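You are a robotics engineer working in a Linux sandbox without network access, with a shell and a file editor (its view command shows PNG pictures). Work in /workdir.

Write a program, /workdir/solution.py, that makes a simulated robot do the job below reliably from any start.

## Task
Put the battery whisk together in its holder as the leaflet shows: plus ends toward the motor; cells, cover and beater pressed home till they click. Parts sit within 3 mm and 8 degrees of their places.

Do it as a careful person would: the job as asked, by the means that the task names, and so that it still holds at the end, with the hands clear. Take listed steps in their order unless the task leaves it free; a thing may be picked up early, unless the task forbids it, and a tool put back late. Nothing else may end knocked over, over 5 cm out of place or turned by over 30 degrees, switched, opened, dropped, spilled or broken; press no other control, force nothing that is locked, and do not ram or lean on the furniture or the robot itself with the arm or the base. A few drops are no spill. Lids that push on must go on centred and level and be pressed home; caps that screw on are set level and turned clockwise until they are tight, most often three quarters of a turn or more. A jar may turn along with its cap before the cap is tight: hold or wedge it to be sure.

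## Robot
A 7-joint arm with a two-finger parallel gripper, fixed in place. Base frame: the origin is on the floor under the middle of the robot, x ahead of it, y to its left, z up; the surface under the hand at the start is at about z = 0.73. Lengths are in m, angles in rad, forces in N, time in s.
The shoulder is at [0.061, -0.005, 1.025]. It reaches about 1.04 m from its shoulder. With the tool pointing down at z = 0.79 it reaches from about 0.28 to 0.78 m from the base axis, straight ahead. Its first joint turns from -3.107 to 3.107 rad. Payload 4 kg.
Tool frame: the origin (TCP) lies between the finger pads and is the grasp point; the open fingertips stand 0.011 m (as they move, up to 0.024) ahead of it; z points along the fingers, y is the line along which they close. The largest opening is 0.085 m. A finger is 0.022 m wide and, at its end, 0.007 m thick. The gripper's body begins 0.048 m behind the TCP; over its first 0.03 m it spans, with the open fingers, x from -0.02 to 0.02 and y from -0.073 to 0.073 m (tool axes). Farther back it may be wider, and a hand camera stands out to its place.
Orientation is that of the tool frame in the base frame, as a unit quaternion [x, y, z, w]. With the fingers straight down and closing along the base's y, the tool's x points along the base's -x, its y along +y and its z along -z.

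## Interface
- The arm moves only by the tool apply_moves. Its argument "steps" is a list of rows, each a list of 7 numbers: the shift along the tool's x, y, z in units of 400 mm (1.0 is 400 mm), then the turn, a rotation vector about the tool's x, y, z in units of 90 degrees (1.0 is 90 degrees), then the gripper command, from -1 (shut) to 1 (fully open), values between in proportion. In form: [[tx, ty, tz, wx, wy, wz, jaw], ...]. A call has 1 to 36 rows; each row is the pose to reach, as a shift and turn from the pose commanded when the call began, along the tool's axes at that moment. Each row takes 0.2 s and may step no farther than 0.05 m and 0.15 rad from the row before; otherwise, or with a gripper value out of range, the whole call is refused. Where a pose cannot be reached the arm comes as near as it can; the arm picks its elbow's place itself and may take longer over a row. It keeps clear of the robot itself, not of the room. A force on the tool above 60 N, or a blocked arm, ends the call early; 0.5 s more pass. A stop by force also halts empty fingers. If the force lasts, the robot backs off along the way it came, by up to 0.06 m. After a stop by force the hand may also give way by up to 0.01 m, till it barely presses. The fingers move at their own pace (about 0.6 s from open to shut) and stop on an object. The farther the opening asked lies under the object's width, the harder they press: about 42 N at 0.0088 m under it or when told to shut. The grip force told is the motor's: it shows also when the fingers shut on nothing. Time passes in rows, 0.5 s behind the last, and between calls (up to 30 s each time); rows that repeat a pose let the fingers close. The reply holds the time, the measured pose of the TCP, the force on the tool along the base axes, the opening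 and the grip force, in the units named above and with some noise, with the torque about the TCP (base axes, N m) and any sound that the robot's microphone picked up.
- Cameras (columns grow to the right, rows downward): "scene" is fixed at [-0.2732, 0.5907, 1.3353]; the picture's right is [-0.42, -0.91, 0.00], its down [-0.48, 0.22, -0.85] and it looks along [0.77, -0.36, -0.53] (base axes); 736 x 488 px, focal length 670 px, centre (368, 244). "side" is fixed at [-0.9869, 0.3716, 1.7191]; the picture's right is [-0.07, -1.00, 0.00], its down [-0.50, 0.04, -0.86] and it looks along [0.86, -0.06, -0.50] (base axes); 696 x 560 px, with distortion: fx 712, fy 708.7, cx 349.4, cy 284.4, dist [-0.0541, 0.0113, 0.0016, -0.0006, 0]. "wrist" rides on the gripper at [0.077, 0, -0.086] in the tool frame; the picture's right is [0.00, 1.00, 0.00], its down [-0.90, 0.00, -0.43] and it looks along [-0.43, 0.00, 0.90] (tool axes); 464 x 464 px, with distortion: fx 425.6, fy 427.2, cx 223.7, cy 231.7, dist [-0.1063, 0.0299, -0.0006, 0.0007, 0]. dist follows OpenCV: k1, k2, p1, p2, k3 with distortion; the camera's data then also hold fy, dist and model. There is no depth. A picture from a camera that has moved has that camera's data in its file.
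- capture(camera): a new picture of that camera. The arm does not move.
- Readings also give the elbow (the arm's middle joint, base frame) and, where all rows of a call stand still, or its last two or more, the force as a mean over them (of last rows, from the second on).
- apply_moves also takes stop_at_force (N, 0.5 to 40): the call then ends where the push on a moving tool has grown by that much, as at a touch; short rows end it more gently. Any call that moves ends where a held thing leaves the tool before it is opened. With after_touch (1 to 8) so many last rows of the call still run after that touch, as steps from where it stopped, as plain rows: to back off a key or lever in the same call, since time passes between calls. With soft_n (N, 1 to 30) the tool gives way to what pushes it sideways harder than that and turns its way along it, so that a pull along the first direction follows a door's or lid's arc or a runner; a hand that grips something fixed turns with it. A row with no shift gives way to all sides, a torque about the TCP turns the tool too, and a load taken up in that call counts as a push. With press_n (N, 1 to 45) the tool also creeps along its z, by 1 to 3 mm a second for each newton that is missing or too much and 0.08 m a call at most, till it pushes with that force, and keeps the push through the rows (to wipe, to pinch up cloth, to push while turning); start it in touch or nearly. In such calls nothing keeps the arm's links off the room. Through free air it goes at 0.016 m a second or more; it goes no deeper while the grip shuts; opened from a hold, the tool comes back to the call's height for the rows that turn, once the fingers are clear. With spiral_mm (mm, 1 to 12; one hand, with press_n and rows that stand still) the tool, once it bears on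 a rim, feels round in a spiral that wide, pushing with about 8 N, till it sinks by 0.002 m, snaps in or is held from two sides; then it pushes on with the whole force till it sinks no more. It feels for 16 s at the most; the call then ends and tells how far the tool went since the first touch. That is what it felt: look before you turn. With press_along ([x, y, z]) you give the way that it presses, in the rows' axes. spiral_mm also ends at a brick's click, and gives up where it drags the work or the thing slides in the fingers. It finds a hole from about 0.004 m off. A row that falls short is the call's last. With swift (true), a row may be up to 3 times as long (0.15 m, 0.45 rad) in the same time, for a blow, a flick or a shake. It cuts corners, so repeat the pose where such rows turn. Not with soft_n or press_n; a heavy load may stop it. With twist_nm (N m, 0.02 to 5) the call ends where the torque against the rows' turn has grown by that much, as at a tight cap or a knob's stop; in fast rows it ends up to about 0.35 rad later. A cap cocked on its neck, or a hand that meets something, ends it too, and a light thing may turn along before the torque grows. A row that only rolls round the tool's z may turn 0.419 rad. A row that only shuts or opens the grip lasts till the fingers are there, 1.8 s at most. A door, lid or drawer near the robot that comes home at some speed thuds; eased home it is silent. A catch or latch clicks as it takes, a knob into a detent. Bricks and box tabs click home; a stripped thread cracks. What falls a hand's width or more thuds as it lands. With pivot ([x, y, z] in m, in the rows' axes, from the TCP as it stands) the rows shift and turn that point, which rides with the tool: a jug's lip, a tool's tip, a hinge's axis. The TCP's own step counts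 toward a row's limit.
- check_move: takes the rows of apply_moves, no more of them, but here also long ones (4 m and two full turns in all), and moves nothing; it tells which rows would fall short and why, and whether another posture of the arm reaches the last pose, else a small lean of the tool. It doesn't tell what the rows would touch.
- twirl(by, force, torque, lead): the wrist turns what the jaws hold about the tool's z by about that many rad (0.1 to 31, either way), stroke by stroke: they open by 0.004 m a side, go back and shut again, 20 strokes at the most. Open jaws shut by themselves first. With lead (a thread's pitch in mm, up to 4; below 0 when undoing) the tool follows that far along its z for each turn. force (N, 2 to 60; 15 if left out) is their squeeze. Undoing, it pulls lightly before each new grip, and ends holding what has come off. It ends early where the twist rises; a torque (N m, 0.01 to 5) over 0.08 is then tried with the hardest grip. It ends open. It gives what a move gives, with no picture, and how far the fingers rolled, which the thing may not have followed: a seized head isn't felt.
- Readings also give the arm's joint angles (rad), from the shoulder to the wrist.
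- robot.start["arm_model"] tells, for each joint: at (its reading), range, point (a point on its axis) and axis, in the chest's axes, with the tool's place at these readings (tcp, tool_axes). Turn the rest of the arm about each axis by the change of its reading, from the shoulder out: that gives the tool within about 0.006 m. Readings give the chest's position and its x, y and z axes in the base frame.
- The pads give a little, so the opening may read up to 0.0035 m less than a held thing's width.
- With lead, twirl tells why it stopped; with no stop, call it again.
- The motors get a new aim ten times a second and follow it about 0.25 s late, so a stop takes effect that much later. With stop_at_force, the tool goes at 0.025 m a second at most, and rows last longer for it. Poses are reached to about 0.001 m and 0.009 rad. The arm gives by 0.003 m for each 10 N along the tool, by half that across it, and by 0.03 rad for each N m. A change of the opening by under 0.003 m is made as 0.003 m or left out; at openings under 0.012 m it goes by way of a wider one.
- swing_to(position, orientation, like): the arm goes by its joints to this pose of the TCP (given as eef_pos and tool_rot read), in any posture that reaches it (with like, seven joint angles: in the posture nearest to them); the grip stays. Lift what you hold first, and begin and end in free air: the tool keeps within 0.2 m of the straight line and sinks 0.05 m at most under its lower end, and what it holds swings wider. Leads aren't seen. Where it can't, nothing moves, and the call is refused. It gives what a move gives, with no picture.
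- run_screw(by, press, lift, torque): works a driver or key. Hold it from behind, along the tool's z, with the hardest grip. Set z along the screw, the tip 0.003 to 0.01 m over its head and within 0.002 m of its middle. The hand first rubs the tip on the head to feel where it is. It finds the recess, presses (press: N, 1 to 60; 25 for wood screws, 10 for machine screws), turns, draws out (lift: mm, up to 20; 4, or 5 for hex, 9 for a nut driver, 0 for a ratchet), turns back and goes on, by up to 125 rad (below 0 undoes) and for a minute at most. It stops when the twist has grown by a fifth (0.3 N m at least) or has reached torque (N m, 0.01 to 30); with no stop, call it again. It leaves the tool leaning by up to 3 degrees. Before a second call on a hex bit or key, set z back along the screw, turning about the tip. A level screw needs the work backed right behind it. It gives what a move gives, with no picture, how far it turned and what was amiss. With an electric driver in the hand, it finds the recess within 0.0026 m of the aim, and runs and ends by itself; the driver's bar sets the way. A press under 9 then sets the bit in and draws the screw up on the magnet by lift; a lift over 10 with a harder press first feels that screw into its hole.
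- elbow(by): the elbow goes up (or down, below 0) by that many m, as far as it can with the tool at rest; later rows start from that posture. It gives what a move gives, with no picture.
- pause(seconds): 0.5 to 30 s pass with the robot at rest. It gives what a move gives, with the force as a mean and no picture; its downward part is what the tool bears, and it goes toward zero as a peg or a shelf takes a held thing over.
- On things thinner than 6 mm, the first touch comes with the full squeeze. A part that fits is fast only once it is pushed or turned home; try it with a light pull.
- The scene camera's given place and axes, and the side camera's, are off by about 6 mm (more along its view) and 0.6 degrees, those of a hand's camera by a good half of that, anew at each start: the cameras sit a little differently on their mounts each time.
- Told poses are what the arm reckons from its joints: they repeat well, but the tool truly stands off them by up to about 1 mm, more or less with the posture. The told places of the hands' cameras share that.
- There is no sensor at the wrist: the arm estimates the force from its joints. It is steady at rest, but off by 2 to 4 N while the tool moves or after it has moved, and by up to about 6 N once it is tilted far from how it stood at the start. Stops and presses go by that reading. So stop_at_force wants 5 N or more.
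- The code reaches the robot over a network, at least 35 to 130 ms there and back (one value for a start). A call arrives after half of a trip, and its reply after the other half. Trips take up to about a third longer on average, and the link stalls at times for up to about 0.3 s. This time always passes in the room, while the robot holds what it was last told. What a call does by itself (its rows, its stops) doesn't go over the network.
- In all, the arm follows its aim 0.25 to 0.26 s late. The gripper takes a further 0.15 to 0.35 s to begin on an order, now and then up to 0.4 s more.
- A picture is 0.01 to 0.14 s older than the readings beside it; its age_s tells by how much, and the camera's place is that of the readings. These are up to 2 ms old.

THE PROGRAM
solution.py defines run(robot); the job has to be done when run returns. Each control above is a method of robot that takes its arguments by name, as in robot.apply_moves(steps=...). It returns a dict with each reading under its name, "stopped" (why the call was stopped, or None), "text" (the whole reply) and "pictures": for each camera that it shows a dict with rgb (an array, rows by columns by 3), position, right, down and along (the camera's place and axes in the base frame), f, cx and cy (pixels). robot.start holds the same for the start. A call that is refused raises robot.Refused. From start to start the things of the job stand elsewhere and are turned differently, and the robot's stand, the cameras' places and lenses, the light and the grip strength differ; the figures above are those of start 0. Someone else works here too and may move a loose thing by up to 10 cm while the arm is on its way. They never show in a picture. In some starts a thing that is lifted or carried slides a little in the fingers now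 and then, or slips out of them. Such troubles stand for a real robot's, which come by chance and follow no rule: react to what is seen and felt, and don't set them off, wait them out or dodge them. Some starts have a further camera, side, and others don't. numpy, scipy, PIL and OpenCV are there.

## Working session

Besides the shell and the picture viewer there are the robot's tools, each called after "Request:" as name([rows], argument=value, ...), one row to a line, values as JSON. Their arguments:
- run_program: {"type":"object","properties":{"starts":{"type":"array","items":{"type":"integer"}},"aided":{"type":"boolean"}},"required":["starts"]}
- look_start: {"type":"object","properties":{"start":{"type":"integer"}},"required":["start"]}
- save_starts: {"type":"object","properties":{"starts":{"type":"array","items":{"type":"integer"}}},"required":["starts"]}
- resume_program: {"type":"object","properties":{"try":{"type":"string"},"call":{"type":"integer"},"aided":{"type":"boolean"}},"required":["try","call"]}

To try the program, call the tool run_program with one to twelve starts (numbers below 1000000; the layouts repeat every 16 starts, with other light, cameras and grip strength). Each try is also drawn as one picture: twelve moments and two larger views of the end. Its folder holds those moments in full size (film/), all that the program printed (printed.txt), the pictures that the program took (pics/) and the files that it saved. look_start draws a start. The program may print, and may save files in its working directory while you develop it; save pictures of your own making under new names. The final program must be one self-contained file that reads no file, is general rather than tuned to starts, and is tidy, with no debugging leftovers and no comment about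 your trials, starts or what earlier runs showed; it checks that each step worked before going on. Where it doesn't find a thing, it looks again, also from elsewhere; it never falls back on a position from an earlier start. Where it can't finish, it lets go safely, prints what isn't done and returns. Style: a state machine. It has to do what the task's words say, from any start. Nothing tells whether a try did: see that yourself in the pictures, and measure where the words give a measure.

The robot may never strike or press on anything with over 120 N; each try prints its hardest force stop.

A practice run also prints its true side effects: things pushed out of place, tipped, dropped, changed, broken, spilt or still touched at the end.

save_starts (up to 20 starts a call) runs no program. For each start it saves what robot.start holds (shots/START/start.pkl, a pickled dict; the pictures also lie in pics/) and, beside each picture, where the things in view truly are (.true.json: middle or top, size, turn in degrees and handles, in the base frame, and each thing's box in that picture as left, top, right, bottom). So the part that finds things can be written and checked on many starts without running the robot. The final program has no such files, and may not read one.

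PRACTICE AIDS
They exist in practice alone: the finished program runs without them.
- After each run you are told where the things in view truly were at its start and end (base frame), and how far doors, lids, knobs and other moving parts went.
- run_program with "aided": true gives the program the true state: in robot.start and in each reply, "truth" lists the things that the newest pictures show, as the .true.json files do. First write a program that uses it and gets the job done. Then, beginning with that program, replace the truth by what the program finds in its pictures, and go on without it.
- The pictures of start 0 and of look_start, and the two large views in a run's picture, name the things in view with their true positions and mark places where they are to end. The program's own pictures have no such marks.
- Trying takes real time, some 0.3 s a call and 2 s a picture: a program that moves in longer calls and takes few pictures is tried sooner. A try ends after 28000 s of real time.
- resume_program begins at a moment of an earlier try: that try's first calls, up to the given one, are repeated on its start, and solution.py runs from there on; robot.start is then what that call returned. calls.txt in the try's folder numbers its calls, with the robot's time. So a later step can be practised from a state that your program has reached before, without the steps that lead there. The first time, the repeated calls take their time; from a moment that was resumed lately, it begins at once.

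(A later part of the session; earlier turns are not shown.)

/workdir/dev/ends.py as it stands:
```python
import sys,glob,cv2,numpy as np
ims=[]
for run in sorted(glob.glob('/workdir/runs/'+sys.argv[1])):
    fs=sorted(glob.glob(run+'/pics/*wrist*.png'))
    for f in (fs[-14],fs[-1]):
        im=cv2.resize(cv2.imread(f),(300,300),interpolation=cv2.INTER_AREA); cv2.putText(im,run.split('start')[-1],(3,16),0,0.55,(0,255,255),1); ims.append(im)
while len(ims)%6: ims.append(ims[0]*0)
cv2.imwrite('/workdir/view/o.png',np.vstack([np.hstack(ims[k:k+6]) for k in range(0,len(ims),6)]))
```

Request:
resume_program(try="025_start99", call=303, aided=true)

```text
start 99: the program ran to its end; ended at 489 s after 9 calls; force stops 0; side effects: none; picture: runs/031_start99/film.png
truly, at the start (base frame, m): spring contact middle [0.604, 0.449, 0.738], turned 61.0 degrees; switch block middle [0.586, 0.495, 0.742], turned -13.0 degrees; motor middle [0.59, 0.123, 0.738], turned 116.0 degrees; cell middle [0.677, 0.283, 0.737], turned 8.0 degrees; cell middle [0.409, 0.286, 0.737], turned -30.0 degrees; whisk cover middle [0.491, 0.545, 0.738], turned 30.0 degrees; beater middle [0.692, 0.393, 0.752], turned -136.0 degrees; lolly stick middle [0.163, 0.587, 0.789], turned -45.0 degrees; lolly stick middle [0.205, 0.629, 0.789], turned -45.0 degrees; lolly stick middle [0.099, 0.651, 0.789], turned -45.0 degrees; lolly stick middle [0.247, 0.672, 0.789], turned -45.0 degrees; slotted block middle [0.173, 0.661, 0.759], turned -45.0 degrees; lolly stick middle [0.141, 0.693, 0.789], turned -45.0 degrees; lolly stick middle [0.184, 0.735, 0.789], turned -45.0 degrees
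truly, at the end (base frame, m): switch block middle [0.612, 0.343, 0.768], turned -45.0 degrees; whisk cover middle [0.581, 0.374, 0.767], turned -45.0 degrees; beater middle [0.68, 0.275, 0.76], turned -149.0 degrees; whisk shell middle [0.581, 0.374, 0.759], turned -45.0 degrees; notched rest middle [0.676, 0.404, 0.741], turned -33.0 degrees; cell board middle [0.502, 0.29, 0.737], turned -45.0 degrees; leaflet middle [0.81, 0.507, 0.863], turned -44.0 degrees; mill hopper middle [0.94, 0.078, 0.751], turned 135.0 degrees; hopper cover middle [0.849, -0.014, 0.741], turned 135.0 degrees
held tool [0. 0. 0.] F [10.7  0.9 -0.5] [] [('motor', [72.5, -1.8, 8.2], 88), ('beater', [136.1, -1.8, 10.1], 89), ('whisk shell', [-1.8, -1.0, 3.2], 0)]
pull tool [ 3.4  1.5 -1.8] F [-5.1  0.4 -0.9] [] [('motor', [74.6, -1.0, 8.1], 92), ('beater', [139.0, -0.4, 7.1], 91), ('whisk shell', [-1.1, -0.3, 3.2], 0)]
open tool [ 7.   0.9 -1.9] F [-0.9  0.1 -0.9] [] [('motor', [74.6, -1.0, 8.1], 94), ('beater', [139.0, -0.4, 4.1], 93), ('whisk shell', [-1.1, -0.3, 3.2], 0)]
later tool [ 7.   0.9 -1.9] F [-0.9  0.1 -0.9] [] [('motor', [74.6, -1.0, 8.1], 94), ('beater', [139.0, -0.4, 4.1], 93), ('whisk shell', [-1.1, -0.3, 3.2], 0)]
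much later tool [ 7.   0.9 -1.9] F [-0.9  0.1 -0.9] [] [('motor', [74.6, -1.0, 8.1], 94), ('beater', [139.0, -0.4, 4.1], 93), ('whisk shell', [-1.1, -0.3, 3.2], 0)]
```

```bash
cd /workdir && ./mkfinal && md5sum solution.py dev/final_v1.py runs/029_start999999/solution.py runs/026_start108/solution.py && grep -n -E "note\(|open\(|pickle|truth|/workdir" solution.py; cat runs/02[6-9]_*/printed.txt | sort | uniq -c; python3 dev/ends.py '02[89]_*'
```

```text
f5c8c080cb02b66bdc2fc62530608d0f  solution.py
f5c8c080cb02b66bdc2fc62530608d0f  dev/final_v1.py
f5c8c080cb02b66bdc2fc62530608d0f  runs/029_start999999/solution.py
f5c8c080cb02b66bdc2fc62530608d0f  runs/026_start108/solution.py
      1 The front cell has left the fingers; looking for it.
      1 The motor has left the fingers; looking for it.
      1 The switch block has left the fingers; looking for it.
     24 The whisk is put together.
```

View /workdir/view/o.png

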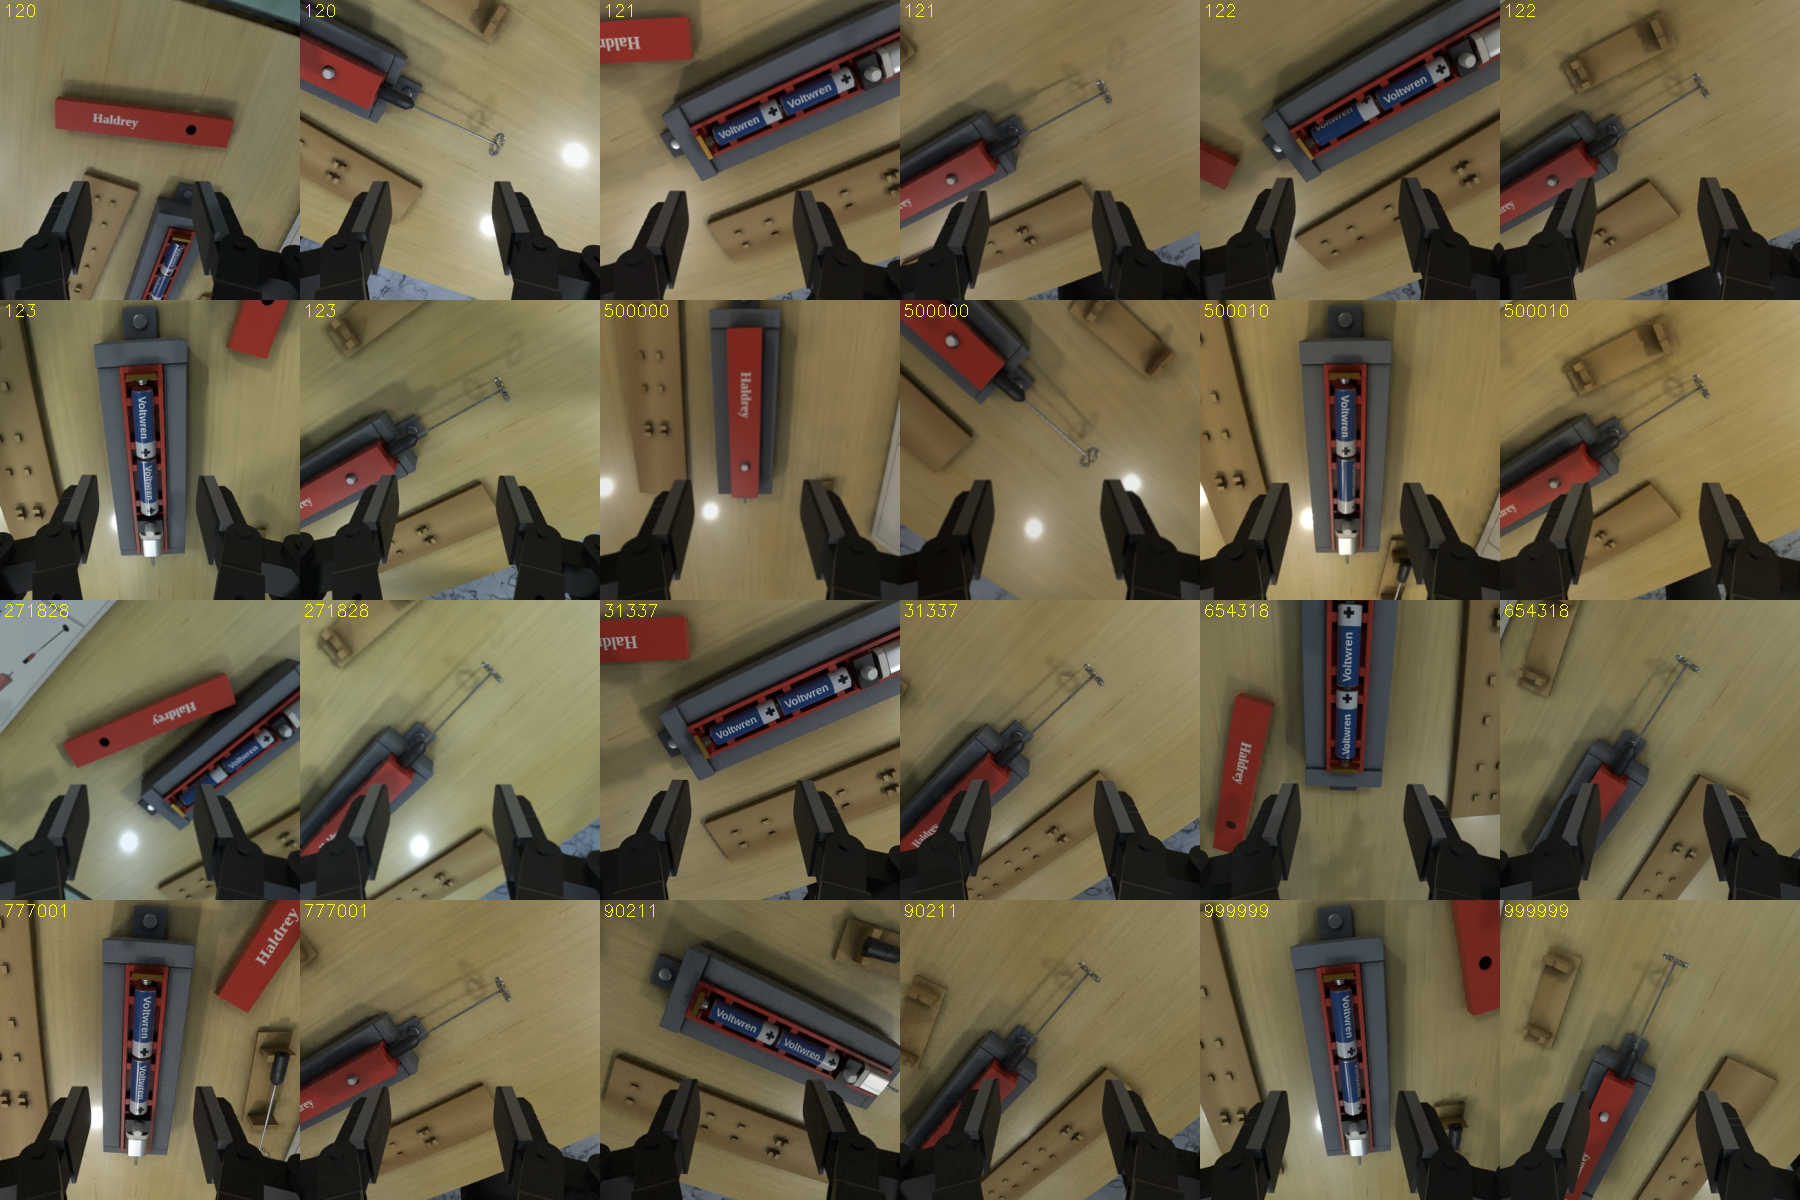

